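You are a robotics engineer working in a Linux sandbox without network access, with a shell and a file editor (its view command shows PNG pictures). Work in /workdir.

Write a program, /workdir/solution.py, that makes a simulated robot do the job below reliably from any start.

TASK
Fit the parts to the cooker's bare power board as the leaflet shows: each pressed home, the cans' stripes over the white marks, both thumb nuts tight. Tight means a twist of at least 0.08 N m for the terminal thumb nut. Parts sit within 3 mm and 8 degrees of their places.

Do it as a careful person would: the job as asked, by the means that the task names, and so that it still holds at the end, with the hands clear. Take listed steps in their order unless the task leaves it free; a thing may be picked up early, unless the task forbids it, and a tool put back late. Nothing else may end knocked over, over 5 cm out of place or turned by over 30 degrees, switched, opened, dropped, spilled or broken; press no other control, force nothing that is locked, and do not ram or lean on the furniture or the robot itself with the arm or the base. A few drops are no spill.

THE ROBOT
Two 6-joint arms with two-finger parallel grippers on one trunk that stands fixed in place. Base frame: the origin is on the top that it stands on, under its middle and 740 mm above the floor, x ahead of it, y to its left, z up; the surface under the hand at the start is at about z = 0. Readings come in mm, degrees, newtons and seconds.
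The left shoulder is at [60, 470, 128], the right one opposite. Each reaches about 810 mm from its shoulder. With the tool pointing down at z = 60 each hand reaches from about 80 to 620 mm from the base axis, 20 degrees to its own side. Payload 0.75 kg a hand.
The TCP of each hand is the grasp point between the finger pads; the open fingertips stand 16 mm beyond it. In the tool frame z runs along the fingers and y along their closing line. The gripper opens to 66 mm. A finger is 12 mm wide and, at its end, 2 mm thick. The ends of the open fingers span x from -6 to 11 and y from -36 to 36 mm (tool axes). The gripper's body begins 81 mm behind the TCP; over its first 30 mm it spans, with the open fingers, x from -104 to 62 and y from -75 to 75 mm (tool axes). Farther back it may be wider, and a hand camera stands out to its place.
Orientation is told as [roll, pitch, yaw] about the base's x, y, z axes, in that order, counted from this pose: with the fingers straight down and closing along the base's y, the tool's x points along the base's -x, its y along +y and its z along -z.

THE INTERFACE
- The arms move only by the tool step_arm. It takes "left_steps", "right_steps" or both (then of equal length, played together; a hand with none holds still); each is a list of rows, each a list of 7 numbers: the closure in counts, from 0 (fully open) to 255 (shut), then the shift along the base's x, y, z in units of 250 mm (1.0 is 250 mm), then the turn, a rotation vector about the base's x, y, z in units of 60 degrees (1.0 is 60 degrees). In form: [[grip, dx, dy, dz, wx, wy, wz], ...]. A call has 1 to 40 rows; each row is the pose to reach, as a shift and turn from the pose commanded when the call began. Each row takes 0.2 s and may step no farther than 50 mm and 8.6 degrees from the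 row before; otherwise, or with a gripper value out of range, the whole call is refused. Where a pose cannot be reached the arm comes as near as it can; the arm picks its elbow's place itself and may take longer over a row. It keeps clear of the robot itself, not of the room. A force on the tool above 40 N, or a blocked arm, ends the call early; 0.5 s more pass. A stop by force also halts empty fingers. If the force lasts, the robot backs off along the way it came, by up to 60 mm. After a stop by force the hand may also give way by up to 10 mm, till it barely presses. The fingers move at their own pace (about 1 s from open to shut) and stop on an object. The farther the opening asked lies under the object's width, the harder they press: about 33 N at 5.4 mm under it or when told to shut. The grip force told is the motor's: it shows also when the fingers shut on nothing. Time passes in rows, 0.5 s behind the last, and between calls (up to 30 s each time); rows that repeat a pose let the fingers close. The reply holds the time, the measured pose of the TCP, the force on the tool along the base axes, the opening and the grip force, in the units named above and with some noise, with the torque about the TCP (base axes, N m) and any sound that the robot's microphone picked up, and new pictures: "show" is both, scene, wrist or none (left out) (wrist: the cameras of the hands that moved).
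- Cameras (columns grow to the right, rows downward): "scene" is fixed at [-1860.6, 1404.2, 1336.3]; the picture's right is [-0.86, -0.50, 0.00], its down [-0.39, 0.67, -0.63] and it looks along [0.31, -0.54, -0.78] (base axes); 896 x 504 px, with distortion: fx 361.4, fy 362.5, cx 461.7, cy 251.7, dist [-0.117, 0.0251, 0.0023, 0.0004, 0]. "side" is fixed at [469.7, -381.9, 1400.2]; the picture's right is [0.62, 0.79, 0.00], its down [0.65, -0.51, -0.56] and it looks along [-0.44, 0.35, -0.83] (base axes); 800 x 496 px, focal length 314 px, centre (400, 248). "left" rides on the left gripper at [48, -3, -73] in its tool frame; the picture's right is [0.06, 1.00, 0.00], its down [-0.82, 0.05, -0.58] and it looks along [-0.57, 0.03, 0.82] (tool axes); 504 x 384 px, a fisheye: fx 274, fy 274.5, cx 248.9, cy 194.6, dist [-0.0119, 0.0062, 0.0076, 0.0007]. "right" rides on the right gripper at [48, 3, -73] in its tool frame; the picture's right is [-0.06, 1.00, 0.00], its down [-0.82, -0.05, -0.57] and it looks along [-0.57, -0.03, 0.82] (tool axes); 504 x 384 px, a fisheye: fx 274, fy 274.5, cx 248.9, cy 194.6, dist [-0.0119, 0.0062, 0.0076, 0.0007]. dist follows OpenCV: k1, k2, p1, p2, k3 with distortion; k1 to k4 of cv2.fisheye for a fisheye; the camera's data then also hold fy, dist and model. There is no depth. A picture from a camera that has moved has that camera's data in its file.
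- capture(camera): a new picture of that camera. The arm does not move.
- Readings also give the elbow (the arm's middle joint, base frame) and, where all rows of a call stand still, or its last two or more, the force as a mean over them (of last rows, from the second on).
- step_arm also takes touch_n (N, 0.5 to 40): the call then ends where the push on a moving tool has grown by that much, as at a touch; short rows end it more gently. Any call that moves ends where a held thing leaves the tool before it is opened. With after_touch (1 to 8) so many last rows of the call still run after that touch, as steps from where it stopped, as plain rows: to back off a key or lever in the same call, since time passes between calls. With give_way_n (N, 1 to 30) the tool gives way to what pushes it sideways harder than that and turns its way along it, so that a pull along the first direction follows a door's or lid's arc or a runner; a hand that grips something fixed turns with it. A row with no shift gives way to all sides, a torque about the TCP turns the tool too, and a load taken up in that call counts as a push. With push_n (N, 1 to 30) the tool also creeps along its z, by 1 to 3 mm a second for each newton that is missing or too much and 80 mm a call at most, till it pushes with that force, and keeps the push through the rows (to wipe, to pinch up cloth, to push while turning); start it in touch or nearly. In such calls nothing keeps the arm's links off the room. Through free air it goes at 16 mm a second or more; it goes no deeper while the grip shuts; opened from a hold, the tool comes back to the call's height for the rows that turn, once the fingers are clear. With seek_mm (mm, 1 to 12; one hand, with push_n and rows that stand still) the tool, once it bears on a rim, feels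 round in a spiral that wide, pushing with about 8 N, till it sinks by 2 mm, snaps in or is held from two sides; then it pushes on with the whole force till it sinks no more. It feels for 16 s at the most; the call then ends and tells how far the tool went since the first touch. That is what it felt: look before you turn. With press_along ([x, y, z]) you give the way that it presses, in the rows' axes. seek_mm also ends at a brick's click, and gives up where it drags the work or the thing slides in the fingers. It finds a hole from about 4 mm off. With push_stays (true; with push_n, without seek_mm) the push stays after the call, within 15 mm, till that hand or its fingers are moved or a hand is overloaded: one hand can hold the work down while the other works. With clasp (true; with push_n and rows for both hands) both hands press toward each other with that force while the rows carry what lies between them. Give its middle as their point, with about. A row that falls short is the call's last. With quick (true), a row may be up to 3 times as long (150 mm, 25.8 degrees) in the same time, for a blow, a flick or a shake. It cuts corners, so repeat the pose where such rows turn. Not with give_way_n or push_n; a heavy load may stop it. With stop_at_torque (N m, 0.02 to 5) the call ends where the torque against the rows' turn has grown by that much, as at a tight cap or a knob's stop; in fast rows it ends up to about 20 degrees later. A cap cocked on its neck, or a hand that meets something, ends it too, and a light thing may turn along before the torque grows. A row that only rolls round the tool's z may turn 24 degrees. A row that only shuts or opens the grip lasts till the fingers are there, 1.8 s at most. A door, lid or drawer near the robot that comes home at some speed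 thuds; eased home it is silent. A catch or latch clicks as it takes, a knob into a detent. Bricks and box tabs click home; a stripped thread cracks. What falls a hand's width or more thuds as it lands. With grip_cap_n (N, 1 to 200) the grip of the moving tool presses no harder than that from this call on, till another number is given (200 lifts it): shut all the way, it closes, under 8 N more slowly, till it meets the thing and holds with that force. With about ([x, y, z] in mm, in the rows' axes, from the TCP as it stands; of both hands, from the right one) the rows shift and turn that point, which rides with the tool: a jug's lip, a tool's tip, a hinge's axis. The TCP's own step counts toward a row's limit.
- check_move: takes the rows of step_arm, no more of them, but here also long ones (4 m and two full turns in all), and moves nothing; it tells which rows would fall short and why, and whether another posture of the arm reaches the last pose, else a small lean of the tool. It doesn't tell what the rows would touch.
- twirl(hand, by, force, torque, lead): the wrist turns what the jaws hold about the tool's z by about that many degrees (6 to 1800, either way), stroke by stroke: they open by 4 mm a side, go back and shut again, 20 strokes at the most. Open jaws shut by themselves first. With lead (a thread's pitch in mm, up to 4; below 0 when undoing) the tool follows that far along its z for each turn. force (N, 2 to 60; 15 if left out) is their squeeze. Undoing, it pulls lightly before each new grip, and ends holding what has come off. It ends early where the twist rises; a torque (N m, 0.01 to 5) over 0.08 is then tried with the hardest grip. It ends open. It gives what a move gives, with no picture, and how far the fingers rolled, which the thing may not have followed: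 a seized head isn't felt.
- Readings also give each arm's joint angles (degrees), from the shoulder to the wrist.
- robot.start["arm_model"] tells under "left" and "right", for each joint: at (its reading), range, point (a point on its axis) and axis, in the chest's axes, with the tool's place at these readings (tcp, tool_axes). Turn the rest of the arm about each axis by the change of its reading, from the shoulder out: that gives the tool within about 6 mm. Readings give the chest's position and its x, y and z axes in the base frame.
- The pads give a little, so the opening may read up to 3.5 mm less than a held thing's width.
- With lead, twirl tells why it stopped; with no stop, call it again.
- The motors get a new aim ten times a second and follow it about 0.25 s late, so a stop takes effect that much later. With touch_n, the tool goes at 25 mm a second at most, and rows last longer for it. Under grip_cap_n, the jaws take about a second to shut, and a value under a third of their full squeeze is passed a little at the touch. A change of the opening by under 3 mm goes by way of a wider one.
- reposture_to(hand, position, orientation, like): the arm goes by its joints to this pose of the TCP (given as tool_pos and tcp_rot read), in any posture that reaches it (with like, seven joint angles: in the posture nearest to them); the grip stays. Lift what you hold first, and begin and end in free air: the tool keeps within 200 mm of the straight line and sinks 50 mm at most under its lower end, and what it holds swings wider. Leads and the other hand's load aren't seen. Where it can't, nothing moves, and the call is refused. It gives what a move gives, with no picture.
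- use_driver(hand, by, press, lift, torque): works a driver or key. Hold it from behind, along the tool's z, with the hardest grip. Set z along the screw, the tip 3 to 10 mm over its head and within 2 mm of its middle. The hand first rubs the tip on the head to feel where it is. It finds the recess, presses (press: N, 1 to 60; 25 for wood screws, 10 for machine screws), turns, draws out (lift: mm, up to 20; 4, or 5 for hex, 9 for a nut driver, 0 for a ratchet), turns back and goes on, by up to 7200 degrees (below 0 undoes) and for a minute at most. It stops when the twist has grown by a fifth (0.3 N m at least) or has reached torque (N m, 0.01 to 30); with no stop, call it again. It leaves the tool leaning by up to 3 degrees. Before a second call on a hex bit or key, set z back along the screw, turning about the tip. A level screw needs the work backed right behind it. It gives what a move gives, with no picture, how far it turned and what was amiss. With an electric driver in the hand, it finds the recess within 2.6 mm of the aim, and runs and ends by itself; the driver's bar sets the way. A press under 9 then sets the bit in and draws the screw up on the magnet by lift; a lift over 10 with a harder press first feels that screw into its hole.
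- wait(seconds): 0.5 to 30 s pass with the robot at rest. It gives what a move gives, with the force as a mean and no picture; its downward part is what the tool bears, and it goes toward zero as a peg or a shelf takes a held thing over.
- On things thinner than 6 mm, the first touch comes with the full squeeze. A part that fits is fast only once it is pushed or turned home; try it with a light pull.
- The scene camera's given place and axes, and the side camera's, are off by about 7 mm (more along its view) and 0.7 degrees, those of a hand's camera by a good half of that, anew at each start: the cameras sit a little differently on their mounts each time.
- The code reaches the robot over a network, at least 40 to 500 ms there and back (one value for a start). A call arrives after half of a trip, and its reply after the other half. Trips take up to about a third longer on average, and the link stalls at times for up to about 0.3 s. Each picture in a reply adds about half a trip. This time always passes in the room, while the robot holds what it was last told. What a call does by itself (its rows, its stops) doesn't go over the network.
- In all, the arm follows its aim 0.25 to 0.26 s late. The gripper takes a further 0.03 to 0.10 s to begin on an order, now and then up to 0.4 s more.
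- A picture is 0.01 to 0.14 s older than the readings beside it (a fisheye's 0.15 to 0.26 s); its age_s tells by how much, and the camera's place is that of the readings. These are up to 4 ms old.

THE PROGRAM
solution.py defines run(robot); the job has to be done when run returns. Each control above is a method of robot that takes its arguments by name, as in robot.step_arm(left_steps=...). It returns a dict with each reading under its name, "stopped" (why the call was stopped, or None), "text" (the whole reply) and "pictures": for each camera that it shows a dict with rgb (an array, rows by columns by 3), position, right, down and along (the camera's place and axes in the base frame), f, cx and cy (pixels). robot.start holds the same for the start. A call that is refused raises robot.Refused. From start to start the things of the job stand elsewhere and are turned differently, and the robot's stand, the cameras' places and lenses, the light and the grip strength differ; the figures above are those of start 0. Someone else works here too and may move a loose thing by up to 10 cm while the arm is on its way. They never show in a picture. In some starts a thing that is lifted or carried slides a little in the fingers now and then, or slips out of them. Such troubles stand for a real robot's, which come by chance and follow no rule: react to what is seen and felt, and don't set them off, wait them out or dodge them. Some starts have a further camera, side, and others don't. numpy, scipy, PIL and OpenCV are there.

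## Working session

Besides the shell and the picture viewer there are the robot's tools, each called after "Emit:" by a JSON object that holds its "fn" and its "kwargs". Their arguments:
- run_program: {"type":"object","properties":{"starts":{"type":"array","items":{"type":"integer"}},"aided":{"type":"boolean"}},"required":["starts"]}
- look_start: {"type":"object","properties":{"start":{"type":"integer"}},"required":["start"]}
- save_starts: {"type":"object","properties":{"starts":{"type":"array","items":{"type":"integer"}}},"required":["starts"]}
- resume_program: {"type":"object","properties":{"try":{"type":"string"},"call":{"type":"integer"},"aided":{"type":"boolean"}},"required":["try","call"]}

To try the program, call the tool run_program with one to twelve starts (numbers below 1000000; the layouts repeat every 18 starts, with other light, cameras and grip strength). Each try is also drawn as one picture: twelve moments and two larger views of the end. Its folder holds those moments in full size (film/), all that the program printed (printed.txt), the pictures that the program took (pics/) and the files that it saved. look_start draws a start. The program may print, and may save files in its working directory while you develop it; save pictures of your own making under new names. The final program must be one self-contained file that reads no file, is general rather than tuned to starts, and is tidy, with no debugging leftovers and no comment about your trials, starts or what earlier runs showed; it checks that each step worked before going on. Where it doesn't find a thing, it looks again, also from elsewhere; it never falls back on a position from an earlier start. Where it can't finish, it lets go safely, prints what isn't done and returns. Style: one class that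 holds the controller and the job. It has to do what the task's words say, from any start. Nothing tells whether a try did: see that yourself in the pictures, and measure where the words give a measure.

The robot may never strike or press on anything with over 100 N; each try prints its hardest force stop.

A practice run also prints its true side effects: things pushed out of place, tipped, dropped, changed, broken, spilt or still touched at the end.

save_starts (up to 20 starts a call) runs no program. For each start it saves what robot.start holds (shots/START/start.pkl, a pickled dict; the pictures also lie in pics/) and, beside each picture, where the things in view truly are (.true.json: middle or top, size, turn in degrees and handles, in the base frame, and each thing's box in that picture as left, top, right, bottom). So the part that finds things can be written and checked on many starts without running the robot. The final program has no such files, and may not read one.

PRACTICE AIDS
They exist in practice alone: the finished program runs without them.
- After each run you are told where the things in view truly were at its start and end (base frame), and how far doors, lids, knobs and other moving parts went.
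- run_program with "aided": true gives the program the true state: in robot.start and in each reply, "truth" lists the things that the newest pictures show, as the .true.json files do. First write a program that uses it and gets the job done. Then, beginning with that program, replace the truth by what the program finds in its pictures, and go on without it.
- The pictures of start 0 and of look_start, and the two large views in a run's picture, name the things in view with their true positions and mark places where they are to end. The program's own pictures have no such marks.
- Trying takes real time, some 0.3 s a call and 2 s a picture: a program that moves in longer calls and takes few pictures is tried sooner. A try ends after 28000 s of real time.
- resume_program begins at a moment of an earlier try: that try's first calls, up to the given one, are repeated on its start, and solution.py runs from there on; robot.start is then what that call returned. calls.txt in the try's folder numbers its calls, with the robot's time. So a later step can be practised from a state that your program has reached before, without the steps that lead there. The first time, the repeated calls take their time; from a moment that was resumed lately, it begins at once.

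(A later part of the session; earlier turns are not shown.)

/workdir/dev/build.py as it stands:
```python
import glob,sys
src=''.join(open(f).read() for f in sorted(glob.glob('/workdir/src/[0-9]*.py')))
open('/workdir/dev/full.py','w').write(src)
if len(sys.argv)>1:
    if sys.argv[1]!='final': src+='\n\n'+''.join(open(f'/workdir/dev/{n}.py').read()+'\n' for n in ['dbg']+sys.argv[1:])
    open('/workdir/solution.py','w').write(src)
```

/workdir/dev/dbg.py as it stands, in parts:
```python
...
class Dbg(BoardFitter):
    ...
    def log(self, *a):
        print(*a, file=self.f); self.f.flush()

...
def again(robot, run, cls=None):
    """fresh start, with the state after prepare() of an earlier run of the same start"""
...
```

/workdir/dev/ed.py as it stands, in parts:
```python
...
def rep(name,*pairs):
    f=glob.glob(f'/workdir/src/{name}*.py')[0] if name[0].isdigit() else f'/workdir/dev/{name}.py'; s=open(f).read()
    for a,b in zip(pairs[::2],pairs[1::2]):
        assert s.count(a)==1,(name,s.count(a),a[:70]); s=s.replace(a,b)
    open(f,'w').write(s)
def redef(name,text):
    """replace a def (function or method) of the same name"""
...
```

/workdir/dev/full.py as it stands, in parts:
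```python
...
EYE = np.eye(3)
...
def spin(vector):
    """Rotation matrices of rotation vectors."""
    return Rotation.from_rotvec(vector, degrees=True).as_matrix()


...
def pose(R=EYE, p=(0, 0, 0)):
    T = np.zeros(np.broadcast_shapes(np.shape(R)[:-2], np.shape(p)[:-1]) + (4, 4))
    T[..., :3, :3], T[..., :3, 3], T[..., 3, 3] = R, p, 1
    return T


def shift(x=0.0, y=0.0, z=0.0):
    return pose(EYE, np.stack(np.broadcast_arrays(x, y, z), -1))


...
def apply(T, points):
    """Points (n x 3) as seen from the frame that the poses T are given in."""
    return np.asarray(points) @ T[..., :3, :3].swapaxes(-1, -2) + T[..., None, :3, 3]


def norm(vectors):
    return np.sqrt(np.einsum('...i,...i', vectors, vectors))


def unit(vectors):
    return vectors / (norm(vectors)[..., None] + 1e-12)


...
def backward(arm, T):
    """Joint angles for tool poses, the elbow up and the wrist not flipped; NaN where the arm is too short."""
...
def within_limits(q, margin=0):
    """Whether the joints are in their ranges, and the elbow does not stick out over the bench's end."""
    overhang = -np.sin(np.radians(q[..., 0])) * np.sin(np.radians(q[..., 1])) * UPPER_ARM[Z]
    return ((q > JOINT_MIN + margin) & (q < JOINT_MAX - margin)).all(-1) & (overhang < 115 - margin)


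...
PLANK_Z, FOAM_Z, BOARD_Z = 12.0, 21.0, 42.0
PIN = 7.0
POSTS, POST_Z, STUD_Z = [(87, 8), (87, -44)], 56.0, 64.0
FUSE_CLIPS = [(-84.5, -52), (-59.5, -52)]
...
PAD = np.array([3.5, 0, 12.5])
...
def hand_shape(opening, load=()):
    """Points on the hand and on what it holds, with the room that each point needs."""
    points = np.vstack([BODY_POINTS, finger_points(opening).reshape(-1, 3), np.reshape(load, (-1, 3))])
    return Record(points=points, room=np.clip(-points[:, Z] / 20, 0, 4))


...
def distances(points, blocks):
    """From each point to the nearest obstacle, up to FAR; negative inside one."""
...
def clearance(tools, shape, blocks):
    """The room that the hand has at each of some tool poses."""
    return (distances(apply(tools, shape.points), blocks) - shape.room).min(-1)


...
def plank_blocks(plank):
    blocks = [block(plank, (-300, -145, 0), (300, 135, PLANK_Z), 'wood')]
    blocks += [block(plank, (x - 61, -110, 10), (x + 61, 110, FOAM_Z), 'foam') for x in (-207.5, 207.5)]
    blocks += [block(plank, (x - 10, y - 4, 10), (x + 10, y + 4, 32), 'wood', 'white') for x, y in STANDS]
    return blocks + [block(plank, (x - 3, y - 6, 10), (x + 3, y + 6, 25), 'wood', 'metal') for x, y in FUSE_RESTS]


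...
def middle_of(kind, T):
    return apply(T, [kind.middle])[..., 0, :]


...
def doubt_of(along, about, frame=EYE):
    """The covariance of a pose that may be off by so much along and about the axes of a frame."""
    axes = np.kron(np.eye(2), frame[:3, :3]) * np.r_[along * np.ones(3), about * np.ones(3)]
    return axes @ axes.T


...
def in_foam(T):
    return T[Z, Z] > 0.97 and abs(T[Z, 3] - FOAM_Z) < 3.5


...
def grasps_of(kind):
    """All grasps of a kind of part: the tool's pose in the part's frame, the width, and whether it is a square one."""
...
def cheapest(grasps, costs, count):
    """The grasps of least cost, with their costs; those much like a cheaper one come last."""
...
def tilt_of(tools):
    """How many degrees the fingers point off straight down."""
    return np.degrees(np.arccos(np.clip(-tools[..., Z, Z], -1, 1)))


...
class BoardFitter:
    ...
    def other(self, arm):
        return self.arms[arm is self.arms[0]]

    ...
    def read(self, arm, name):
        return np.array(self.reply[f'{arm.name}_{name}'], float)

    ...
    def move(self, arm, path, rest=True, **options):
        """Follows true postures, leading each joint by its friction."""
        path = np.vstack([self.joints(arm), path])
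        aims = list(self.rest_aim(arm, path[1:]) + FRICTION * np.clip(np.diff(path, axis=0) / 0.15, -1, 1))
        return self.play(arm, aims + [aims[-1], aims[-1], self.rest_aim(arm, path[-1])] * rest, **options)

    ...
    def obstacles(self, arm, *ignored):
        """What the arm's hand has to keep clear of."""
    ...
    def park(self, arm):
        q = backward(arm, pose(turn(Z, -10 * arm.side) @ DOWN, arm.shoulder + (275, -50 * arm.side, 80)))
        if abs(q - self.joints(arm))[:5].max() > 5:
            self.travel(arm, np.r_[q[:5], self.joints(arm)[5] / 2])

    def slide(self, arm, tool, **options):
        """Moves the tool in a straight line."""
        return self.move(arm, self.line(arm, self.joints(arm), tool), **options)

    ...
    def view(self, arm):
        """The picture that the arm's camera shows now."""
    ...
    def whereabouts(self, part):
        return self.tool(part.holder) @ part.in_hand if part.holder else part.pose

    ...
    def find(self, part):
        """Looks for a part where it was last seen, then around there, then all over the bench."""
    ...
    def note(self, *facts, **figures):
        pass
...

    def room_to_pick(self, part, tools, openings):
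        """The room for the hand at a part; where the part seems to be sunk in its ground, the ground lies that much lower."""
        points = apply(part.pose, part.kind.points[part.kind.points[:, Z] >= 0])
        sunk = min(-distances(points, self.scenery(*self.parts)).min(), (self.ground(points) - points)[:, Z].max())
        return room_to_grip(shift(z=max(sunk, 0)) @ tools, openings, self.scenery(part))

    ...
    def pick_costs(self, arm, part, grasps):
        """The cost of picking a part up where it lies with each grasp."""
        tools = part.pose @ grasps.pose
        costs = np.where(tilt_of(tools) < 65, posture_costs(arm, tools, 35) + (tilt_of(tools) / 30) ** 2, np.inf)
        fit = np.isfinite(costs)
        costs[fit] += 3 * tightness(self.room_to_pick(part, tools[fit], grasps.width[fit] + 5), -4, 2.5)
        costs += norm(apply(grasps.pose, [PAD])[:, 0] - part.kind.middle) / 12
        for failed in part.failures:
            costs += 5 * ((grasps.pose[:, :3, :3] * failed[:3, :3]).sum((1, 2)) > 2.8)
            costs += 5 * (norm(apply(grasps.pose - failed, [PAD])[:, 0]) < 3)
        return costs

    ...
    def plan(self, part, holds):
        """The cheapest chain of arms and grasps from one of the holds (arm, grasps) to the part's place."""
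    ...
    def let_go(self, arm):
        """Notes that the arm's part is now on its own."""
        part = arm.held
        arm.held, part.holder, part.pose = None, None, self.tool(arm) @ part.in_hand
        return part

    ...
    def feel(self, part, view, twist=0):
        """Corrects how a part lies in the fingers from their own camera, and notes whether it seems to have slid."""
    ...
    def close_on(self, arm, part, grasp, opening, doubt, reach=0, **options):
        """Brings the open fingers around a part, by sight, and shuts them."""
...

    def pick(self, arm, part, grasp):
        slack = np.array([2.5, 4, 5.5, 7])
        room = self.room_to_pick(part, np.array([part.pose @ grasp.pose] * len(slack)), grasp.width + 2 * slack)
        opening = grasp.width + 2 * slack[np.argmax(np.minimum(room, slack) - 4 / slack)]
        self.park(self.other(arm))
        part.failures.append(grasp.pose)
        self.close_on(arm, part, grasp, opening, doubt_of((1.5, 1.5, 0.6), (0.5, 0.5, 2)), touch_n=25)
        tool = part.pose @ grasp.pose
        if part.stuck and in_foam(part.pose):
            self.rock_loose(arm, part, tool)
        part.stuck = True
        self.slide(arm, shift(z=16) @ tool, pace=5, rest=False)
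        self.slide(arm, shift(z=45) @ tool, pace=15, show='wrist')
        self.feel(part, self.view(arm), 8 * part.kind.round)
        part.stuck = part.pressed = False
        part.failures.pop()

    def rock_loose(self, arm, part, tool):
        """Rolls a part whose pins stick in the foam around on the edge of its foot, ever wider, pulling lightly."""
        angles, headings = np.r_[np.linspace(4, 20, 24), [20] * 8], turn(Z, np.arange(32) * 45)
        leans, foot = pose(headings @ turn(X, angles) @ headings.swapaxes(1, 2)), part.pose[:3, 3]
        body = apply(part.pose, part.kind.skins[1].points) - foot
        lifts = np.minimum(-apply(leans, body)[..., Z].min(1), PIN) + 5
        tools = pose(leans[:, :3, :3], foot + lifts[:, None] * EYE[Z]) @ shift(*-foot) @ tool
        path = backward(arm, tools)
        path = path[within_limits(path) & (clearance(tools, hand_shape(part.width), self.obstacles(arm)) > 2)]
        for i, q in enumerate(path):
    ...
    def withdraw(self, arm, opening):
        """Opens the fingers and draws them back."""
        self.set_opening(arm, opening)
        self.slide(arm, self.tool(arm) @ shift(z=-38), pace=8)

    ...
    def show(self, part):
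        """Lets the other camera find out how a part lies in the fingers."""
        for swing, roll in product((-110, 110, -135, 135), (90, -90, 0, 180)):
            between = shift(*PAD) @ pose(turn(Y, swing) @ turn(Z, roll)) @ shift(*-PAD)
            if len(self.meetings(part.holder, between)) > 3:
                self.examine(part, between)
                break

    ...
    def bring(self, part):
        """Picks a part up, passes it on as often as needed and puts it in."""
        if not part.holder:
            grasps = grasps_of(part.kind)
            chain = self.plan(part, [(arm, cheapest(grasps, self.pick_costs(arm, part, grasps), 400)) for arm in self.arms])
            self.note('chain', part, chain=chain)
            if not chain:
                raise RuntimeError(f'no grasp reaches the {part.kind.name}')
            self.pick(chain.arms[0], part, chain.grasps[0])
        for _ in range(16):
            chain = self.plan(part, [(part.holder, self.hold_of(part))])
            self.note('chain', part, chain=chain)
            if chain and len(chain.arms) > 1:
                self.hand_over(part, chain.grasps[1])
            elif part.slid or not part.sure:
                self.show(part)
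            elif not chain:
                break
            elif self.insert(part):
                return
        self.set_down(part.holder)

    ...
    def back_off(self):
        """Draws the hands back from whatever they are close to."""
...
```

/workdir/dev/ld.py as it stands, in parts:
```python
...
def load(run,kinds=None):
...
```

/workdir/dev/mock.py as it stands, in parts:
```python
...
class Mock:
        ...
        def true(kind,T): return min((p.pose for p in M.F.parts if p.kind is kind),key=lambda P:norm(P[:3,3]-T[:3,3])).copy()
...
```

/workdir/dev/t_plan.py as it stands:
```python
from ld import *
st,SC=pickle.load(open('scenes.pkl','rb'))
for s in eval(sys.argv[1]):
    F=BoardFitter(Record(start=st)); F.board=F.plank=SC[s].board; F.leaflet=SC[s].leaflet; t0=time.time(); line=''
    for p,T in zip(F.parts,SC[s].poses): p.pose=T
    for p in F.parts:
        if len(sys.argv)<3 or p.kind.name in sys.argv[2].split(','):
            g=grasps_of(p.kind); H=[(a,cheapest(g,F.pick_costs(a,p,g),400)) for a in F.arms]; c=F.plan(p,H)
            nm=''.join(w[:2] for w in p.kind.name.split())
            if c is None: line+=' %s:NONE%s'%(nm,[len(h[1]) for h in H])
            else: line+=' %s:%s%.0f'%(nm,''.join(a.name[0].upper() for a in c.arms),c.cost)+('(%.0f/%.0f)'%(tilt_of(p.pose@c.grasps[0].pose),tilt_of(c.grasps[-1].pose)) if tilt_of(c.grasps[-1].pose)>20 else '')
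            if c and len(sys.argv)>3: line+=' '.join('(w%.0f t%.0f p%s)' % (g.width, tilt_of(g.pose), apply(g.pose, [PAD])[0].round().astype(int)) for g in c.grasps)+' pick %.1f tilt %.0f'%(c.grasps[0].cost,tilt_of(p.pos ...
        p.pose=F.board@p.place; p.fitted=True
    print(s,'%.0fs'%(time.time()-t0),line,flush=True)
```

```bash
cd /workdir/runs; n=$(grep -n "==== black box" 019_start43/log.txt | cut -d: -f1); tail -n +$n 019_start43/log.txt | grep -E "pick|^n" | head -22 | cut -c1-170; python3 - <<'E'
import json,glob
for s in (7,8,10,11):
    seen={}
    for f in glob.glob(f'/workdir/shots/{s}/pics/*.true.json'):
        d=json.load(open(f)); 
        for t in (d if isinstance(d,list) else d.get('things',[])):
            if any(k in t['name'] for k in ('black box','blue can','heat','job')): seen[(t['name'],str(t.get('centre')))]=t
    print(s,[(t['name'][:9],t.get('centre'),t.get('yaw'),t.get('tilt')) for t in seen.values()])
E
```

```text
n593 #1432 ==== black box  t=3914 real=5573
n594 #1436 again d[0.1 0.2 0.2] r[0.6 -0.1 -0.1] TRUE[-2.3 -3.3 -1.6] tilt 0 score=184.13 share=0.59
n595 #1436 misfit  beside=312.58 above=-19.99 turned=12.78
n596 #1436 chain R 3.7 (w17 t30 p[0.0 0.0 13.5]) picktilt 29 
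  #1437 3929s r advance/pick/set_opening [277.1, -155.5, 62.8] [-2.5, 25.5, 45.2] F [-2.7, -3.7, -0.3] op 30.7 0.1  
  #1438 3934s r pick/go/travel [288.0, -207.2, 80.9] [1.4, -30.6, -78.0] F [0.1, -0.1, -0.1] op 30.7 0.1  
n597 #1438 pregrasp d[-0.8 0.3 -0.9] r[0.0 -0.2 1.1] TRUE[-2.2 -2.5 -0.7] tilt 0 share=0.78 opening=31.00 room=[6.0 6.0 6.0 6.0]
  #1439 3936s r pick/creep [287.6, -210.0, 73.9] [1.1, -30.7, -76.6] F [-1.1, -1.7, -1.8] op 30.7 0.0  
  #1440 3939s r pick/creep [291.0, -222.7, 50.2] [1.2, -30.7, -76.5] F [-2.8, -3.9, -3.4] op 30.7 0.0 touch_n=25 
  #1441 3940s r pick/take/set_opening [291.1, -222.7, 50.5] [1.2, -30.8, -76.5] F [-1.8, -4.3, -0.1] op 15.7 32.9  
n598 #1441 take  off=[-0.6 -0.2 -0.6] opening=15.70 width=17.00
  #1442 3942s r pick/slide [291.6, -222.2, 66.7] [1.3, -30.5, -76.5] F [-0.6, 0.0, -7.1] op 15.7 33.0  
  #1443 3944s r pick/slide [291.2, -222.3, 95.9] [1.5, -30.5, -77.0] F [0.9, 1.6, -2.0] op 15.7 32.8  
n599 #1443 feel d[0.2 0.1 -0.3] r[-0.2 0.3 0.2] TRUE[-2.2 -2.2 -1.0] tilt 0 best=0 score=147.22 share=0.90
n600 #1443 chain R 2.7 (w17 t30 p[-0.5 -0.1 14.6]) 
n601 #1445 anchor  match=0.85 area=1866 way=[1.6 -1.5 -0.4] yaw=-0.17
n602 #1445 feel d[0.1 -0.1 -0.2] r[0.1 0.9 0.1] TRUE[1.5 -5.7 1.3] tilt 2 best=0 score=157.09 share=0.96
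n603 #1445 hover  miss=[-2.1 2.6 30.0]
n604 #1450 anchor  match=0.43 area=936 way=[0.0 0.0 0.0] yaw=0.00
n605 #1450 feel d[-0.0 -0.0 0.0] r[-0.1 0.2 0.0] TRUE[0.7 -5.4 1.1] tilt 1 best=0 score=166.16 share=0.89
n606 #1450 hover  miss=[1.3 -1.4 -0.2]
n607 #1456 anchor  match=0.60 area=1009 way=[1.3 -0.6 -0.5] yaw=0.25
7 [('finned he', [462.0, 79.0, 17.0], -97.0, 96), ('black box', [287.0, -223.0, 31.0], -76.0, 0), ('blue can ', [474.0, 284.0, 6.0], -150.0, 90), ('blue can ', [183.0, 208.0, 18.0], 92.0, 90)]
8 [('finned he', [121.0, 222.0, 21.0], 88.0, 0), ('black box', [427.0, 100.0, 17.0], -99.0, 180), ('blue can ', [183.0, 238.0, 28.0], -60.0, 0)]
10 [('finned he', [381.0, 189.0, 30.0], -20.0, 1), ('black box', [366.0, -327.0, 13.0], 1.0, 48), ('blue can ', [88.0, 151.0, 6.0], -174.0, 90), ('blue can ', [439.0, -85.0, 6.0], -38.0, 90)]
11 [('finned he', [408.0, 215.0, 22.0], -162.0, 13), ('black box', [444.0, 23.0, 9.0], 63.0, 90), ('blue can ', [211.0, 322.0, 6.0], -99.0, 90), ('blue can ', [232.0, -282.0, 28.0], 100.0, 0)]
```

```bash
cd /workdir/dev; cat ed.py; cat > p.py <<'E'
from ed import *
redef('60', '''    def pick(self, arm, part, grasp):
        slack = np.array([2.5, 4, 5.5, 7])
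        room = self.room_to_pick(part, np.array([part.pose @ grasp.pose] * len(slack)), grasp.width + 2 * slack)
        opening = grasp.width + 2 * slack[np.argmax(np.minimum(room, slack) - 4 / slack)]
        self.park(self.other(arm))
        part.failures.append(grasp.pose)
        self.close_on(arm, part, grasp, opening, doubt_of((1.5, 1.5, 0.6), (0.5, 0.5, 2)), touch_n=25)
        tool = part.pose @ grasp.pose
        part.stuck = not (self.rock_loose(arm, part) if part.stuck else self.lift(arm, tool))
        if part.stuck:
            self.slide(arm, tool, pace=8)
            self.let_go(arm)
            self.withdraw(arm, opening)
            raise RuntimeError(f'the {part.kind.name} sticks fast')
        self.feel(part, self.view(arm), 8 * part.kind.round)
        part.pressed = False
        part.failures.pop()

    def lift(self, arm, tool):
        """Lifts the hand from a pose.  Tells whether nothing holds it back."""
        for height, lag, options in ((16, 10, dict(pace=5, rest=False)), (45, 6, dict(pace=15, show='wrist'))):
            self.slide(arm, shift(z=height) @ tool, **options)
            if (self.tool(arm) - tool)[Z, 3] < height - lag and self.read(arm, 'wrist_force')[Z] < -14:
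                return False
        return True
''')
redef('60', '''    def rock_loose(self, arm, part):
        """Rocks a part whose pins stick in the foam to and fro under a light pull.  Tells whether it came free."""
        start, foot = self.tool(arm), part.pose[:3, 3]
        lever = (foot - apply(start, [PAD])[0]) * (1, 1, 0)
        way = lever if norm(lever) > 8 else start[:3, Y] * (start[:3, Y] @ (self.nearer_foam(foot) - foot))
        angles = 35 * np.sin(np.linspace(0, 4 * np.pi, 41))
        tools = pose(spin(np.outer(angles, unit(np.cross(EYE[Z], way)))), foot) @ shift(*-foot) @ start
        tools = tools[within_limits(backward(arm, tools)) & (clearance(shift(z=8) @ tools, hand_shape(part.width), self.obstacles(arm)) > 0)]
        rise = 0
        for i, tool in enumerate(tools):
            self.move(arm, [backward(arm, shift(z=rise + 8 + norm(lever) / 8) @ tool)] * 6, rest=False, pace=6, swing=4)
            rise = apply(self.tool(arm) - tool, [PAD])[0, Z]
            self.note('rock', part, self.whereabouts(part), [self.view(arm)] if i % 2 == 1 else [], n=len(tools), tilt=tilt_of(tool), rise=rise, F=self.read(arm, 'wrist_force'), op=self.read(arm, 'opening'))
            if rise > 30:
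                part.sure &= i < 5
                return self.lift(arm, shift(z=15) @ start)
        return False
''')
rep('58','''        for failed in part.failures:
''','''        if part.stuck:
            # For leverage: a low grip, far from the foam, that closes along the plank or, the next time, across it.
            pads = apply(tools, [PAD])[:, 0] - self.nearer_foam(part.pose[:3, 3])
            along = tools[:, :3, Y] @ self.plank[:3, len(part.failures) % 2]
            leverage = 2 * norm(pads[:, :2]) - 4 * pads[:, Z] - tilt_of(tools) + 100 * part.kind.round * along ** 2
            return costs + leverage.max() - leverage
        for failed in part.failures:
''','''    def room_to_pick(''','''    def nearer_foam(self, point):
        return min(apply(self.plank, [(x, 0, FOAM_Z) for x in FOAM_X]), key=lambda middle: norm(middle - point))

    def wedged(self, part):
        """Whether a part's pins stand in the foam where no holes are made for them."""
        kind = part.kind
        pins = apply(part.pose, [(x, y, -PIN / 2) for x, y in kind.pins or [(0, 0)]])
        rests = norm(apply(self.plank, np.reshape(kind.rests, (-1, 3))) - middle_of(kind, part.pose))
        return bool(kind.pins) and in_foam(part.pose) and (rests > 12).all() and distances(pins, plank_blocks(self.plank)[1:3]).min() < 3

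    def room_to_pick(''')
rep('25','for x in (-207.5, 207.5)]','for x in FOAM_X]')
rep('20','PIN = 7.0\n','PIN, FOAM_X = 7.0, (-207.5, 207.5)\n')
rep('70','''            grasps = grasps_of(part.kind)
''','''            part.stuck |= self.wedged(part)
            grasps = grasps_of(part.kind)
''')
E
python3 p.py; cat > e8.py <<'E'
def run(robot):
    F = again(robot, 20); part = F.parts[2] if F.number == 46 else [p for p in F.parts[11:13] if in_foam(p.pose)][0]; kind = part.kind
    for k in range(3):
        try:
            F.find(part); part.stuck |= F.wedged(part); grasps = grasps_of(part.kind)
            chain = F.plan(part, [(arm, cheapest(grasps, F.pick_costs(arm, part, grasps), 400)) for arm in F.arms])
            F.note('chain', part, chain=chain, stuck=part.stuck)
            F.pick(chain.arms[0], part, chain.grasps[0]); F.log('FREE', part.slid); F.show(part); break
        except RuntimeError as e: F.log('TROUBLE', e); F.back_off()
E
python3 build.py e8; sed -i 's/^            g=grasps_of(p.kind);/            p.stuck=F.wedged(p); line+=" STUCK"*bool(p.stuck); g=grasps_of(p.kind);/' t_plan.py; timeout 500 python3 t_plan.py "(21,25,26,27,28,29,31)" "heat sink,blue can,black box,buzzer,transformer" v | grep -oE "^[0-9]+|STUCK [^ ]*:.{0,90}"
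```

```text
import glob
def rep(name,*pairs):
    f=glob.glob(f'/workdir/src/{name}*.py')[0] if name[0].isdigit() else f'/workdir/dev/{name}.py'; s=open(f).read()
    for a,b in zip(pairs[::2],pairs[1::2]):
        assert s.count(a)==1,(name,s.count(a),a[:70]); s=s.replace(a,b)
    open(f,'w').write(s)
def redef(name,text):
    """replace a def (function or method) of the same name"""
    import re
    f=glob.glob(f'/workdir/src/{name}*.py')[0] if name[0].isdigit() else f'/workdir/dev/{name}.py'; L=open(f).read().split('\n'); text=text.strip('\n')
    head=text.split('(')[0]+'('; ind=len(head)-len(head.lstrip()); i=[k for k,l in enumerate(L) if l.startswith(head)]; assert len(i)==1,head; i=j=i[0]; j+=1
    while j<len(L) and (not L[j].strip() or len(L[j])-len(L[j].lstrip())>ind): j+=1
    while not L[j-1].strip(): j-=1
    open(f,'w').write('\n'.join(L[:i]+text.split('\n')+L[j:]))
21
25
STUCK blbo:RLR25(1/30)(w17 t0 p[-13   0   4]) (w17 t90 p[13  0  4]) (w17 t30 p[ 0  0 22]) pick 2.7 ti
26
STUCK blca:L9(w12 t0 p[0 0 4]) pick 3.4 tilt 2 blbo:LR13(w36 t180 p[ 0  0 14]) (w17 t15 p[ 0  0 22]) 
27
28
STUCK hesi:LRL25(w30 t0 p[24  0  5]) (w24 t90 p[31  0 12]) (w30 t15 p[-6  0 20]) pick 2.1 tilt 1 tr:L
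29
STUCK blca:R9(w12 t0 p[0 0 4]) pick 2.6 tilt 0 blca:LR13(w12 t90 p[0 0 4]) (w12 t0 p[ 0  0 16]) pick 
31
```

Emit:
{"fn": "run_program", "kwargs": {"starts": [46,62,65], "aided": true}}

```text
start 46: the program ran to its end; ended at 82 s after 44 calls; force stops 0; side effects: pb sink is still touched; picture: runs/023_start46/film.png
truly, at the start (base frame, mm): power transistor middle [178.0, -250.0, 29.0], turned -90.0 degrees; bridge rectifier middle [288.0, -190.0, 29.0], turned -90.0 degrees; finned heat sink middle [381.0, 189.0, 30.0], turned -20.0 degrees; black box capacitor middle [366.0, -327.0, 13.0], turned 1.0 degrees; blue box capacitor middle [295.0, 298.0, 11.0], turned -180.0 degrees; ring choke middle [131.0, -285.0, 19.0], turned -171.0 degrees; yellow box capacitor middle [219.0, -311.0, 19.0], turned -85.0 degrees; disc varistor middle [233.0, 225.0, 27.0], turned -90.0 degrees; brown can capacitor middle [265.0, -362.0, 8.0], turned -100.0 degrees; small transformer middle [412.0, 43.0, 12.0], turned -162.0 degrees; blue can capacitor middle [439.0, -85.0, 6.0], turned -38.0 degrees; spring clip middle [144.0, -35.0, 26.0], turned -90.0 degrees; spring clip middle [144.0, -85.0, 26.0], turned -90.0 degrees; terminal thumb nut middle [226.0, 190.0, 27.0], turned 41.0 degrees; terminal thumb nut middle [228.0, -272.0, 27.0], turned 162.0 degrees; ceramic fuse middle [143.0, 35.0, 25.0], turned -90.0 degrees
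truly, at the end (base frame, mm): finned heat sink middle [273.0, 86.0, 189.0], turned -104.0 degrees; blue box capacitor middle [293.0, 300.0, 11.0], turned -179.0 degrees; ring choke middle [131.0, -285.0, 19.0], turned -170.0 degrees; yellow box capacitor middle [219.0, -310.0, 19.0], turned -85.0 degrees; disc varistor middle [228.0, 226.0, 27.0], turned -89.0 degrees; small transformer middle [412.0, 43.0, 12.0], turned -162.0 degrees; blue can capacitor middle [88.0, 151.0, 6.0], turned -174.0 degrees; blue can capacitor middle [439.0, -85.0, 6.0], turned -38.0 degrees; round buzzer middle [93.0, 98.0, 7.0], turned 140.0 degrees; spring clip middle [141.0, -35.0, 26.0], turned -89.0 degrees; spring clip middle [142.0, -85.0, 26.0], turned -89.0 degrees; terminal thumb nut middle [221.0, 191.0, 27.0], turned 42.0 degrees; ceramic fuse middle [140.0, 35.0, 25.0], turned -89.0 degrees; circuit board holder middle [260.0, -13.0, 38.0], turned -89.0 degrees; circuit job board middle [255.0, -13.0, 16.0], turned -89.0 degrees; power board leaflet middle [571.0, 7.0, 133.0], turned -90.0 degrees

start 62: the program ran to its end; ended at 123 s after 64 calls; force stops 0; side effects: none; picture: runs/023_start62/film.png
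truly, at the start (base frame, mm): power transistor middle [178.0, -200.0, 29.0], turned -90.0 degrees; bridge rectifier middle [288.0, -140.0, 29.0], turned -90.0 degrees; finned heat sink middle [121.0, 222.0, 21.0], turned 88.0 degrees; black box capacitor middle [427.0, 100.0, 17.0], turned -99.0 degrees; blue box capacitor middle [326.0, 324.0, 19.0], turned -169.0 degrees; yellow box capacitor middle [427.0, -175.0, 7.0], turned -80.0 degrees; disc varistor middle [233.0, 275.0, 27.0], turned -90.0 degrees; brown can capacitor middle [412.0, -6.0, 8.0], turned -144.0 degrees; small transformer middle [206.0, 375.0, 12.0], turned -59.0 degrees; blue can capacitor middle [183.0, 238.0, 28.0], turned -60.0 degrees; round buzzer middle [419.0, -105.0, 7.0], turned -175.0 degrees; spring clip middle [144.0, 15.0, 26.0], turned -90.0 degrees; spring clip middle [144.0, -35.0, 26.0], turned -90.0 degrees; terminal thumb nut middle [367.0, 219.0, 27.0], turned 180.0 degrees; terminal thumb nut middle [217.0, -223.0, 27.0], turned 159.0 degrees; ceramic fuse middle [143.0, 85.0, 25.0], turned -90.0 degrees
truly, at the end (base frame, mm): power transistor middle [178.0, -203.0, 29.0], turned -90.0 degrees; bridge rectifier middle [288.0, -142.0, 29.0], turned -90.0 degrees; finned heat sink middle [120.0, 219.0, 21.0], turned 88.0 degrees; black box capacitor middle [427.0, 100.0, 17.0], turned -99.0 degrees; blue box capacitor middle [324.0, 322.0, 19.0], turned -169.0 degrees; ring choke middle [72.0, -344.0, 15.0], turned 137.0 degrees; yellow box capacitor middle [427.0, -175.0, 7.0], turned -80.0 degrees; disc varistor middle [232.0, 273.0, 27.0], turned -90.0 degrees; brown can capacitor middle [412.0, -6.0, 8.0], turned -144.0 degrees; blue can capacitor middle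 [182.0, 233.0, 28.0], turned -60.0 degrees; blue can capacitor middle [54.0, -146.0, 6.0], turned -104.0 degrees; round buzzer middle [419.0, -105.0, 7.0], turned -175.0 degrees; spring clip middle [144.0, 12.0, 26.0], turned -90.0 degrees; spring clip middle [144.0, -38.0, 26.0], turned -90.0 degrees; terminal thumb nut middle [217.0, -225.0, 27.0], turned 159.0 degrees; ceramic fuse middle [143.0, 82.0, 25.0], turned -90.0 degrees

start 65: the program ran to its end; ended at 72 s after 33 calls; force stops 0; side effects: pb can is still touched; picture: runs/023_start65/film.png
truly, at the start (base frame, mm): power transistor middle [178.0, -250.0, 29.0], turned -90.0 degrees; bridge rectifier middle [288.0, -190.0, 29.0], turned -90.0 degrees; finned heat sink middle [408.0, 215.0, 22.0], turned -162.0 degrees; black box capacitor middle [444.0, 23.0, 9.0], turned 63.0 degrees; blue box capacitor middle [157.0, 323.0, 7.0], turned 11.0 degrees; ring choke middle [389.0, -64.0, 19.0], turned -39.0 degrees; yellow box capacitor middle [377.0, -307.0, 19.0], turned -160.0 degrees; disc varistor middle [233.0, 225.0, 27.0], turned -90.0 degrees; small transformer middle [289.0, 296.0, 12.0], turned 11.0 degrees; blue can capacitor middle [211.0, 322.0, 6.0], turned -99.0 degrees; blue can capacitor middle [232.0, -282.0, 28.0], turned 100.0 degrees; spring clip middle [144.0, -35.0, 26.0], turned -90.0 degrees; spring clip middle [144.0, -85.0, 26.0], turned -90.0 degrees; terminal thumb nut middle [213.0, 165.0, 27.0], turned -180.0 degrees; terminal thumb nut middle [308.0, -252.0, 27.0], turned 134.0 degrees; ceramic fuse middle [143.0, 35.0, 25.0], turned -90.0 degrees
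truly, at the end (base frame, mm): power transistor middle [175.0, -251.0, 29.0], turned -90.0 degrees; bridge rectifier middle [286.0, -191.0, 29.0], turned -90.0 degrees; finned heat sink middle [408.0, 214.0, 22.0], turned -160.0 degrees; black box capacitor middle [444.0, 23.0, 9.0], turned 63.0 degrees; blue box capacitor middle [157.0, 323.0, 7.0], turned 11.0 degrees; ring choke middle [387.0, -66.0, 19.0], turned -39.0 degrees; yellow box capacitor middle [374.0, -308.0, 19.0], turned -160.0 degrees; disc varistor middle [233.0, 224.0, 27.0], turned -90.0 degrees; brown can capacitor middle [50.0, -184.0, 8.0], turned 135.0 degrees; small transformer middle [289.0, 296.0, 12.0], turned 11.0 degrees; blue can capacitor middle [211.0, 322.0, 6.0], turned -99.0 degrees; blue can capacitor middle [260.0, -75.0, 204.0], turned 45.0 degrees; spring clip middle [142.0, -36.0, 26.0], turned -90.0 degrees; spring clip middle [142.0, -86.0, 26.0], turned -90.0 degrees; terminal thumb nut middle [212.0, 164.0, 27.0], turned -180.0 degrees; terminal thumb nut middle [305.0, -253.0, 27.0], turned 134.0 degrees
```

```bash
cd /workdir/dev; cat > rk.sh <<'E'
for s in ${2:-46 62 65}; do echo == $s; grep -E "^(TROUBLE|FREE|!|n[0-9]+ #[0-9]+ (chain|rock|examine))" ../runs/$1_start$s/log.txt | sed -E 's/^n[0-9]+ #[0-9]+ //; s/(heat sink|blue can) //; s/at\[.*up\[[^]]*\]//; s/rock //; s/(\.[0-9])[0-9]/\1/g; s/ n=[0-9]+//' | cut -c1-110 | head -${3:-26}; done
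E
bash rk.sh 023
```

```text
== 46
chain LRL 24.7 (w30 t0 p[24.0 0.0 5.0]) (w24 t90 p[31.0 0.0 12.0]) (w30 t15 p[-5.5 0.0 20.5]) picktilt 2 stuck
 tilt=1.6 rise=3.3 F=[-3.9 3.8 -15.2] op=29.4
 TRUE[8.8 -4.0 2.0] tilt 3 tilt=9.8 rise=0.9 F=[8.7 -8.0 -16.2] op=29.4
 tilt=19.5 rise=-1.0 F=[16.6 -13.1 -12.7] op=29.4
 TRUE[9.3 -3.7 7.3] tilt 3 tilt=27.3 rise=-2.7 F=[12.5 -10.1 -14.5] op=29.4
 tilt=32.2 rise=-2.7 F=[13.5 -9.7 -13.6] op=29.4
 TRUE[7.7 -4.1 9.1] tilt 3 tilt=34.0 rise=-2.9 F=[11.1 -9.3 -13.4] op=29.4
 tilt=32.2 rise=-0.5 F=[4.9 -1.9 -11.8] op=29.4
 TRUE[10.7 -4.8 4.2] tilt 8 tilt=27.3 rise=6.6 F=[-7.4 5.5 -5.6] op=29.4
 tilt=19.5 rise=16.1 F=[-4.8 3.6 -3.8] op=29.2
 TRUE[11.7 -4.8 -0.1] tilt 2 tilt=9.8 rise=30.6 F=[-2.4 1.4 -1.1] op=29.2
FREE True
examine d[0.3 -0.6 0.5] r[-1.3 2.1 0.1] TRUE[8.0 -2.3 -1.0] tilt 57 sure=False slid=True sc=[123.2 51.2]
== 62
chain L 10.2 (w12 t0 p[0.0 0.0 3.5]) picktilt 1 stuck=True
 tilt=0.9 rise=4.0 F=[1.1 -2.0 -7.2] op=11.5
 TRUE[4.8 -4.2 -5.6] tilt 8 tilt=11.6 rise=7.4 F=[1.3 -4.4 -3.1] op=12.0
 tilt=21.4 rise=11.4 F=[-0.2 -0.1 2.3] op=12.5
 TRUE[5.7 -7.6 -10.6] tilt 14 tilt=29.1 rise=14.1 F=[6.6 6.3 -1.2] op=12.6
TROUBLE the left the fingers
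! #23 l back_off/slide stopped in row 1 (left hand): the held thing left the tool; the commanded pose is now t
chain L 8.5 (w12 t0 p[0.0 0.0 3.5]) picktilt 0 stuck=True
 tilt=0.1 rise=7.5 F=[1.0 2.9 -2.7] op=11.4
 TRUE[2.7 -2.9 -15.6] tilt 0 tilt=10.7 rise=16.6 F=[-3.7 7.6 7.4] op=11.5
! #43 l pick/rock_loose stopped in row 4 (left hand): the held thing left the tool; the commanded pose is now 
TROUBLE the left the fingers
chain L 10.2 (w12 t0 p[0.0 0.0 3.5]) picktilt 1 stuck=True
 tilt=0.8 rise=4.8 F=[2.4 -7.1 -6.5] op=11.7
 TRUE[5.4 -4.7 -7.8] tilt 9 tilt=11.6 rise=9.4 F=[8.9 -6.8 -4.0] op=11.8
 tilt=21.4 rise=12.8 F=[10.4 -2.2 -3.0] op=12.2
 TRUE[4.3 -8.4 -13.4] tilt 12 tilt=29.1 rise=16.7 F=[0.0 0.0 0.6] op=12.0
! #62 l pick/rock_loose stopped in row 5 (left hand): the held thing left the tool; the commanded pose is now 
TROUBLE the left the fingers
== 65
chain R 10.8 (w12 t0 p[0.0 0.0 3.5]) picktilt 1 stuck=True
 tilt=1.0 rise=2.5 F=[5.7 9.2 -14.4] op=10.8
 TRUE[1.1 0.9 -5.1] tilt 11 tilt=11.8 rise=7.1 F=[-4.9 -2.8 -15.8] op=10.8
 tilt=21.6 rise=12.0 F=[-5.6 -4.6 -18.3] op=11.2
 TRUE[0.9 -1.8 -6.1] tilt 26 tilt=29.3 rise=15.9 F=[-1.7 -1.1 -18.7] op=11.2
 tilt=34.3 rise=19.7 F=[-3.8 -2.7 -19.0] op=11.2
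 TRUE[0.8 -2.6 -6.4] tilt 32 tilt=36.0 rise=22.6 F=[-1.6 0.9 -17.9] op=11.2
 tilt=34.3 rise=21.1 F=[5.6 14.9 -22.8] op=11.2
 TRUE[0.5 -1.3 -6.7] tilt 28 tilt=29.3 rise=19.5 F=[6.0 11.7 -20.9] op=11.2
 tilt=21.6 rise=24.1 F=[1.9 6.6 -5.4] op=10.8
 TRUE[1.4 0.5 -7.2] tilt 11 tilt=11.8 rise=32.2 F=[5.3 6.3 -0.6] op=10.8
FREE True
examine d[-0.9 0.4 -6.7] r[-0.2 -1.6 0.7] TRUE[0.1 0.9 -1.2] tilt 52 sure=False slid=True sc=[65.7 73.7]
```

```bash
cd /workdir/runs; grep -E "take|rock_loose|pregrasp" 023_start62/log.txt | sed -E 's/run2\///' | cut -c1-150 | sed -n '1,5p;13,20p'; echo; grep -E "^X" 022_start62/log.txt | cut -c1-100; echo; grep -E -A2 "take/set_op" 020_start62/log.txt | grep -E "pick/slide|pick/close_on/take" | tail -8 | cut -c1-150; grep -h -E "take/set" 023_start65/log.txt | cut -c1-150
```

```text
n3 #8 pregrasp blue can d[-0.3 -0.6 -0.0] r[-0.1 -0.0 -0.1] TRUE[4.4 -3.1 1.6] tilt 0 share=0.76 opening=26.50
  #15 29s l pick/close_on/take/set_opening [171.0, 230.8, 40.5] [4.5, -2.2, -171.4] F [0.2, 1.4, 2.8] op 11.0 32.7  
n4 #15 take blue can  off=[-0.3 0.3 -1.0] opening=11.00 width=12.50
  #16 32s l pick/rock_loose [169.8, 230.6, 44.4] [4.1, -2.6, -171.6] F [1.1, -2.0, -7.2] op 11.5 33.2  
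  #17 34s l pick/rock_loose [173.9, 234.5, 49.5] [14.4, -2.5, -171.3] F [0.1, -3.4, -2.1] op 12.0 33.3  
n12 #39 take blue can  off=[0.2 0.6 -0.5] opening=11.40 width=12.50
  #40 76s l pick/rock_loose [174.9, 225.6, 48.1] [-2.6, -3.7, -83.4] F [1.0, 2.9, -2.7] op 11.4 32.7  
  #41 78s l pick/rock_loose [180.2, 222.7, 58.4] [-12.5, -4.2, -83.1] F [-3.3, 6.1, 8.8] op 11.5 33.3  
  #42 79s l pick/rock_loose/view/view [180.2, 222.3, 58.6] [-12.5, -4.3, -83.1] F [-3.7, 7.6, 7.4] op 11.5 33.4  
  #43 81s l pick/rock_loose [184.0, 222.0, 61.9] [-16.6, -3.8, -83.5] F [7.3, -8.7, 1.3] op 0.0 25.5  stopped in row 4 (left hand): the held thing lef
! #43 l pick/rock_loose stopped in row 4 (left hand): the held thing left the tool; the commanded pose is now the measured one
  #44 82s l rock_loose/relax/resync [184.3, 221.9, 62.3] [-16.1, -3.9, -83.5] F [-2.0, 0.9, -3.7] op 0.0 25.9  
n17 #50 pregrasp blue can d[-0.0 -0.0 -0.1] r[0.0 -0.0 -0.0] TRUE[4.5 -3.0 1.4] tilt 0 share=0.77 opening=26.50

X 0 rise 6.6 F [  4. -12.  -4.] 11.4 [183.0, 237.0, 28.0] 5 -58.0 [[258.0, 35.0, 16.0]]
X 1 rise 11.0 F [  4. -13.  -4.] 11.4 [183.0, 238.0, 29.0] 3 -58.0 [[258.0, 35.0, 16.0]]

  #393 937s l pick/close_on/take/set_opening [176.8, 227.6, 46.1] [-3.6, -1.9, -51.7] F [-0.8, 0.4, 0.6] op 11.4 33.3  
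  #394 938s l pick/slide [175.4, 228.9, 56.4] [-3.8, -0.9, -52.1] F [-1.5, -2.7, -17.4] op 11.5 33.3  
  #408 966s l pick/close_on/take/set_opening [175.4, 227.2, 53.2] [-3.1, -4.3, -84.1] F [1.2, -6.5, -0.6] op 11.5 33.3  
  #422 995s l pick/close_on/take/set_opening [178.0, 229.0, 45.8] [-4.8, -1.3, -26.7] F [-0.7, 2.2, 0.3] op 11.4 33.4  
  #469 1063s l pick/close_on/take/set_opening [175.0, 237.4, 45.3] [2.7, 9.2, 98.5] F [2.1, -2.7, 0.3] op 11.0 32.8  
  #470 1064s l pick/slide [173.1, 239.7, 52.5] [3.2, 7.7, 98.5] F [6.0, -9.7, -32.6] op 11.2 33.3  
  #498 1127s r pick/close_on/take/set_opening [68.2, -156.1, 20.2] [2.9, 1.2, -16.1] F [0.1, 4.5, -0.4] op 11.0 32.5  
  #499 1129s r pick/slide [68.4, -157.1, 36.8] [2.9, 1.3, -15.6] F [1.0, -1.1, -8.7] op 11.0 32.7  
  #11 24s r pick/close_on/take/set_opening [234.0, -280.5, 38.1] [0.3, 0.3, -7.8] F [2.3, 1.8, -0.3] op 10.8 32.9  
```

```bash
cd /workdir/dev; cat > p.py <<'E'
from ed import *
redef('60', '''    def rock_loose(self, arm, part):
        """Levers a part whose pins stick in the foam to and fro over the edge of its foot.  Tells whether it came free."""
        start, foot = self.tool(arm), part.pose[:3, 3]
        lever = (foot - apply(start, [PAD])[0]) * (1, 1, 0)
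        way = lever if norm(lever) > 8 else start[:3, Y] * (start[:3, Y] @ (self.nearer_foam(foot) - foot))
        angles = 45 * np.sin(np.linspace(0, 4 * np.pi, 41))
        leans = pose(spin(np.outer(angles, unit(np.cross(EYE[Z], way)))), foot) @ shift(*-foot)
        dips = foot[Z] - apply(leans @ part.pose, part.kind.skins[1].points)[..., Z].min(1)
        tools, lifts = leans @ start, np.maximum.accumulate(dips) + np.linspace(0, 6, len(leans))
        clear = within_limits(backward(arm, tools)) & (clearance(shift(z=12) @ tools, hand_shape(part.width), self.obstacles(arm)) > 0)
        rise = 0
        for i, (tool, lift) in enumerate(zip(tools[clear], lifts[clear])):
            self.move(arm, [backward(arm, shift(z=min(lift, rise + 11)) @ tool)] * 5, rest=False, pace=6, swing=4)
            rise = apply(self.tool(arm) - tool, [PAD])[0, Z]
            if i % 2: self.note('rock', part, self.whereabouts(part), [self.view(arm)], n=clear.sum(), tilt=tilt_of(tool), rise=rise, F=self.read(arm, 'wrist_force'), op=self.read(arm, 'opening'))
            if rise > 18:
                break
        part.sure = False
        return self.lift(arm, shift(z=rise) @ start)
''')
E
python3 p.py; python3 build.py e8
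```

```text
(no output)
```

Emit:
{"fn": "run_program", "kwargs": {"starts": [62,65], "aided": true}}

```text
start 62: the program ran to its end; ended at 206 s after 109 calls; force stops 1, the hardest at 40 N; side effects: pb can is still touched; picture: runs/024_start62/film.png
truly, at the start (base frame, mm): power transistor middle [178.0, -200.0, 29.0], turned -90.0 degrees; bridge rectifier middle [288.0, -140.0, 29.0], turned -90.0 degrees; finned heat sink middle [121.0, 222.0, 21.0], turned 88.0 degrees; black box capacitor middle [427.0, 100.0, 17.0], turned -99.0 degrees; blue box capacitor middle [326.0, 324.0, 19.0], turned -169.0 degrees; yellow box capacitor middle [427.0, -175.0, 7.0], turned -80.0 degrees; disc varistor middle [233.0, 275.0, 27.0], turned -90.0 degrees; brown can capacitor middle [412.0, -6.0, 8.0], turned -144.0 degrees; small transformer middle [206.0, 375.0, 12.0], turned -59.0 degrees; blue can capacitor middle [183.0, 238.0, 28.0], turned -60.0 degrees; round buzzer middle [419.0, -105.0, 7.0], turned -175.0 degrees; spring clip middle [144.0, 15.0, 26.0], turned -90.0 degrees; spring clip middle [144.0, -35.0, 26.0], turned -90.0 degrees; terminal thumb nut middle [367.0, 219.0, 27.0], turned 180.0 degrees; terminal thumb nut middle [217.0, -223.0, 27.0], turned 159.0 degrees; ceramic fuse middle [143.0, 85.0, 25.0], turned -90.0 degrees
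truly, at the end (base frame, mm): power transistor middle [177.0, -200.0, 29.0], turned -90.0 degrees; finned heat sink middle [118.0, 222.0, 21.0], turned 88.0 degrees; black box capacitor middle [427.0, 100.0, 17.0], turned -99.0 degrees; blue box capacitor middle [322.0, 325.0, 19.0], turned -169.0 degrees; ring choke middle [72.0, -344.0, 15.0], turned 137.0 degrees; yellow box capacitor middle [427.0, -175.0, 7.0], turned -80.0 degrees; disc varistor middle [229.0, 275.0, 27.0], turned -90.0 degrees; brown can capacitor middle [412.0, -6.0, 8.0], turned -144.0 degrees; small transformer middle [206.0, 375.0, 12.0], turned -59.0 degrees; blue can capacitor middle [262.0, 74.0, 210.0], turned 121.0 degrees; round buzzer middle [419.0, -105.0, 7.0], turned -175.0 degrees; spring clip middle [142.0, 15.0, 26.0], turned -90.0 degrees; spring clip middle [142.0, -35.0, 26.0], turned -90.0 degrees; terminal thumb nut middle [364.0, 220.0, 27.0], turned 180.0 degrees; terminal thumb nut middle [216.0, -223.0, 27.0], turned 160.0 degrees; ceramic fuse middle [141.0, 85.0, 25.0], turned -90.0 degrees

start 65: the program ran to its end; ended at 163 s after 82 calls; force stops 0; side effects: pb can is still touched; picture: runs/024_start65/film.png
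truly, at the start (base frame, mm): power transistor middle [178.0, -250.0, 29.0], turned -90.0 degrees; bridge rectifier middle [288.0, -190.0, 29.0], turned -90.0 degrees; finned heat sink middle [408.0, 215.0, 22.0], turned -162.0 degrees; black box capacitor middle [444.0, 23.0, 9.0], turned 63.0 degrees; blue box capacitor middle [157.0, 323.0, 7.0], turned 11.0 degrees; ring choke middle [389.0, -64.0, 19.0], turned -39.0 degrees; yellow box capacitor middle [377.0, -307.0, 19.0], turned -160.0 degrees; disc varistor middle [233.0, 225.0, 27.0], turned -90.0 degrees; small transformer middle [289.0, 296.0, 12.0], turned 11.0 degrees; blue can capacitor middle [211.0, 322.0, 6.0], turned -99.0 degrees; blue can capacitor middle [232.0, -282.0, 28.0], turned 100.0 degrees; spring clip middle [144.0, -35.0, 26.0], turned -90.0 degrees; spring clip middle [144.0, -85.0, 26.0], turned -90.0 degrees; terminal thumb nut middle [213.0, 165.0, 27.0], turned -180.0 degrees; terminal thumb nut middle [308.0, -252.0, 27.0], turned 134.0 degrees; ceramic fuse middle [143.0, 35.0, 25.0], turned -90.0 degrees
truly, at the end (base frame, mm): power transistor middle [178.0, -249.0, 29.0], turned -90.0 degrees; bridge rectifier middle [288.0, -189.0, 29.0], turned -90.0 degrees; finned heat sink middle [408.0, 215.0, 22.0], turned -162.0 degrees; black box capacitor middle [444.0, 23.0, 9.0], turned 63.0 degrees; blue box capacitor middle [157.0, 323.0, 7.0], turned 11.0 degrees; ring choke middle [389.0, -63.0, 19.0], turned -39.0 degrees; yellow box capacitor middle [377.0, -306.0, 19.0], turned -160.0 degrees; disc varistor middle [233.0, 226.0, 27.0], turned -90.0 degrees; brown can capacitor middle [50.0, -184.0, 8.0], turned 135.0 degrees; small transformer middle [289.0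, 296.0, 12.0], turned 11.0 degrees; blue can capacitor middle [211.0, 322.0, 6.0], turned -99.0 degrees; blue can capacitor middle [262.0, -79.0, 209.0], turned 46.0 degrees; spring clip middle [144.0, -34.0, 26.0], turned -90.0 degrees; spring clip middle [144.0, -84.0, 26.0], turned -90.0 degrees; terminal thumb nut middle [213.0, 166.0, 27.0], turned -180.0 degrees; terminal thumb nut middle [308.0, -251.0, 27.0], turned 134.0 degrees
```

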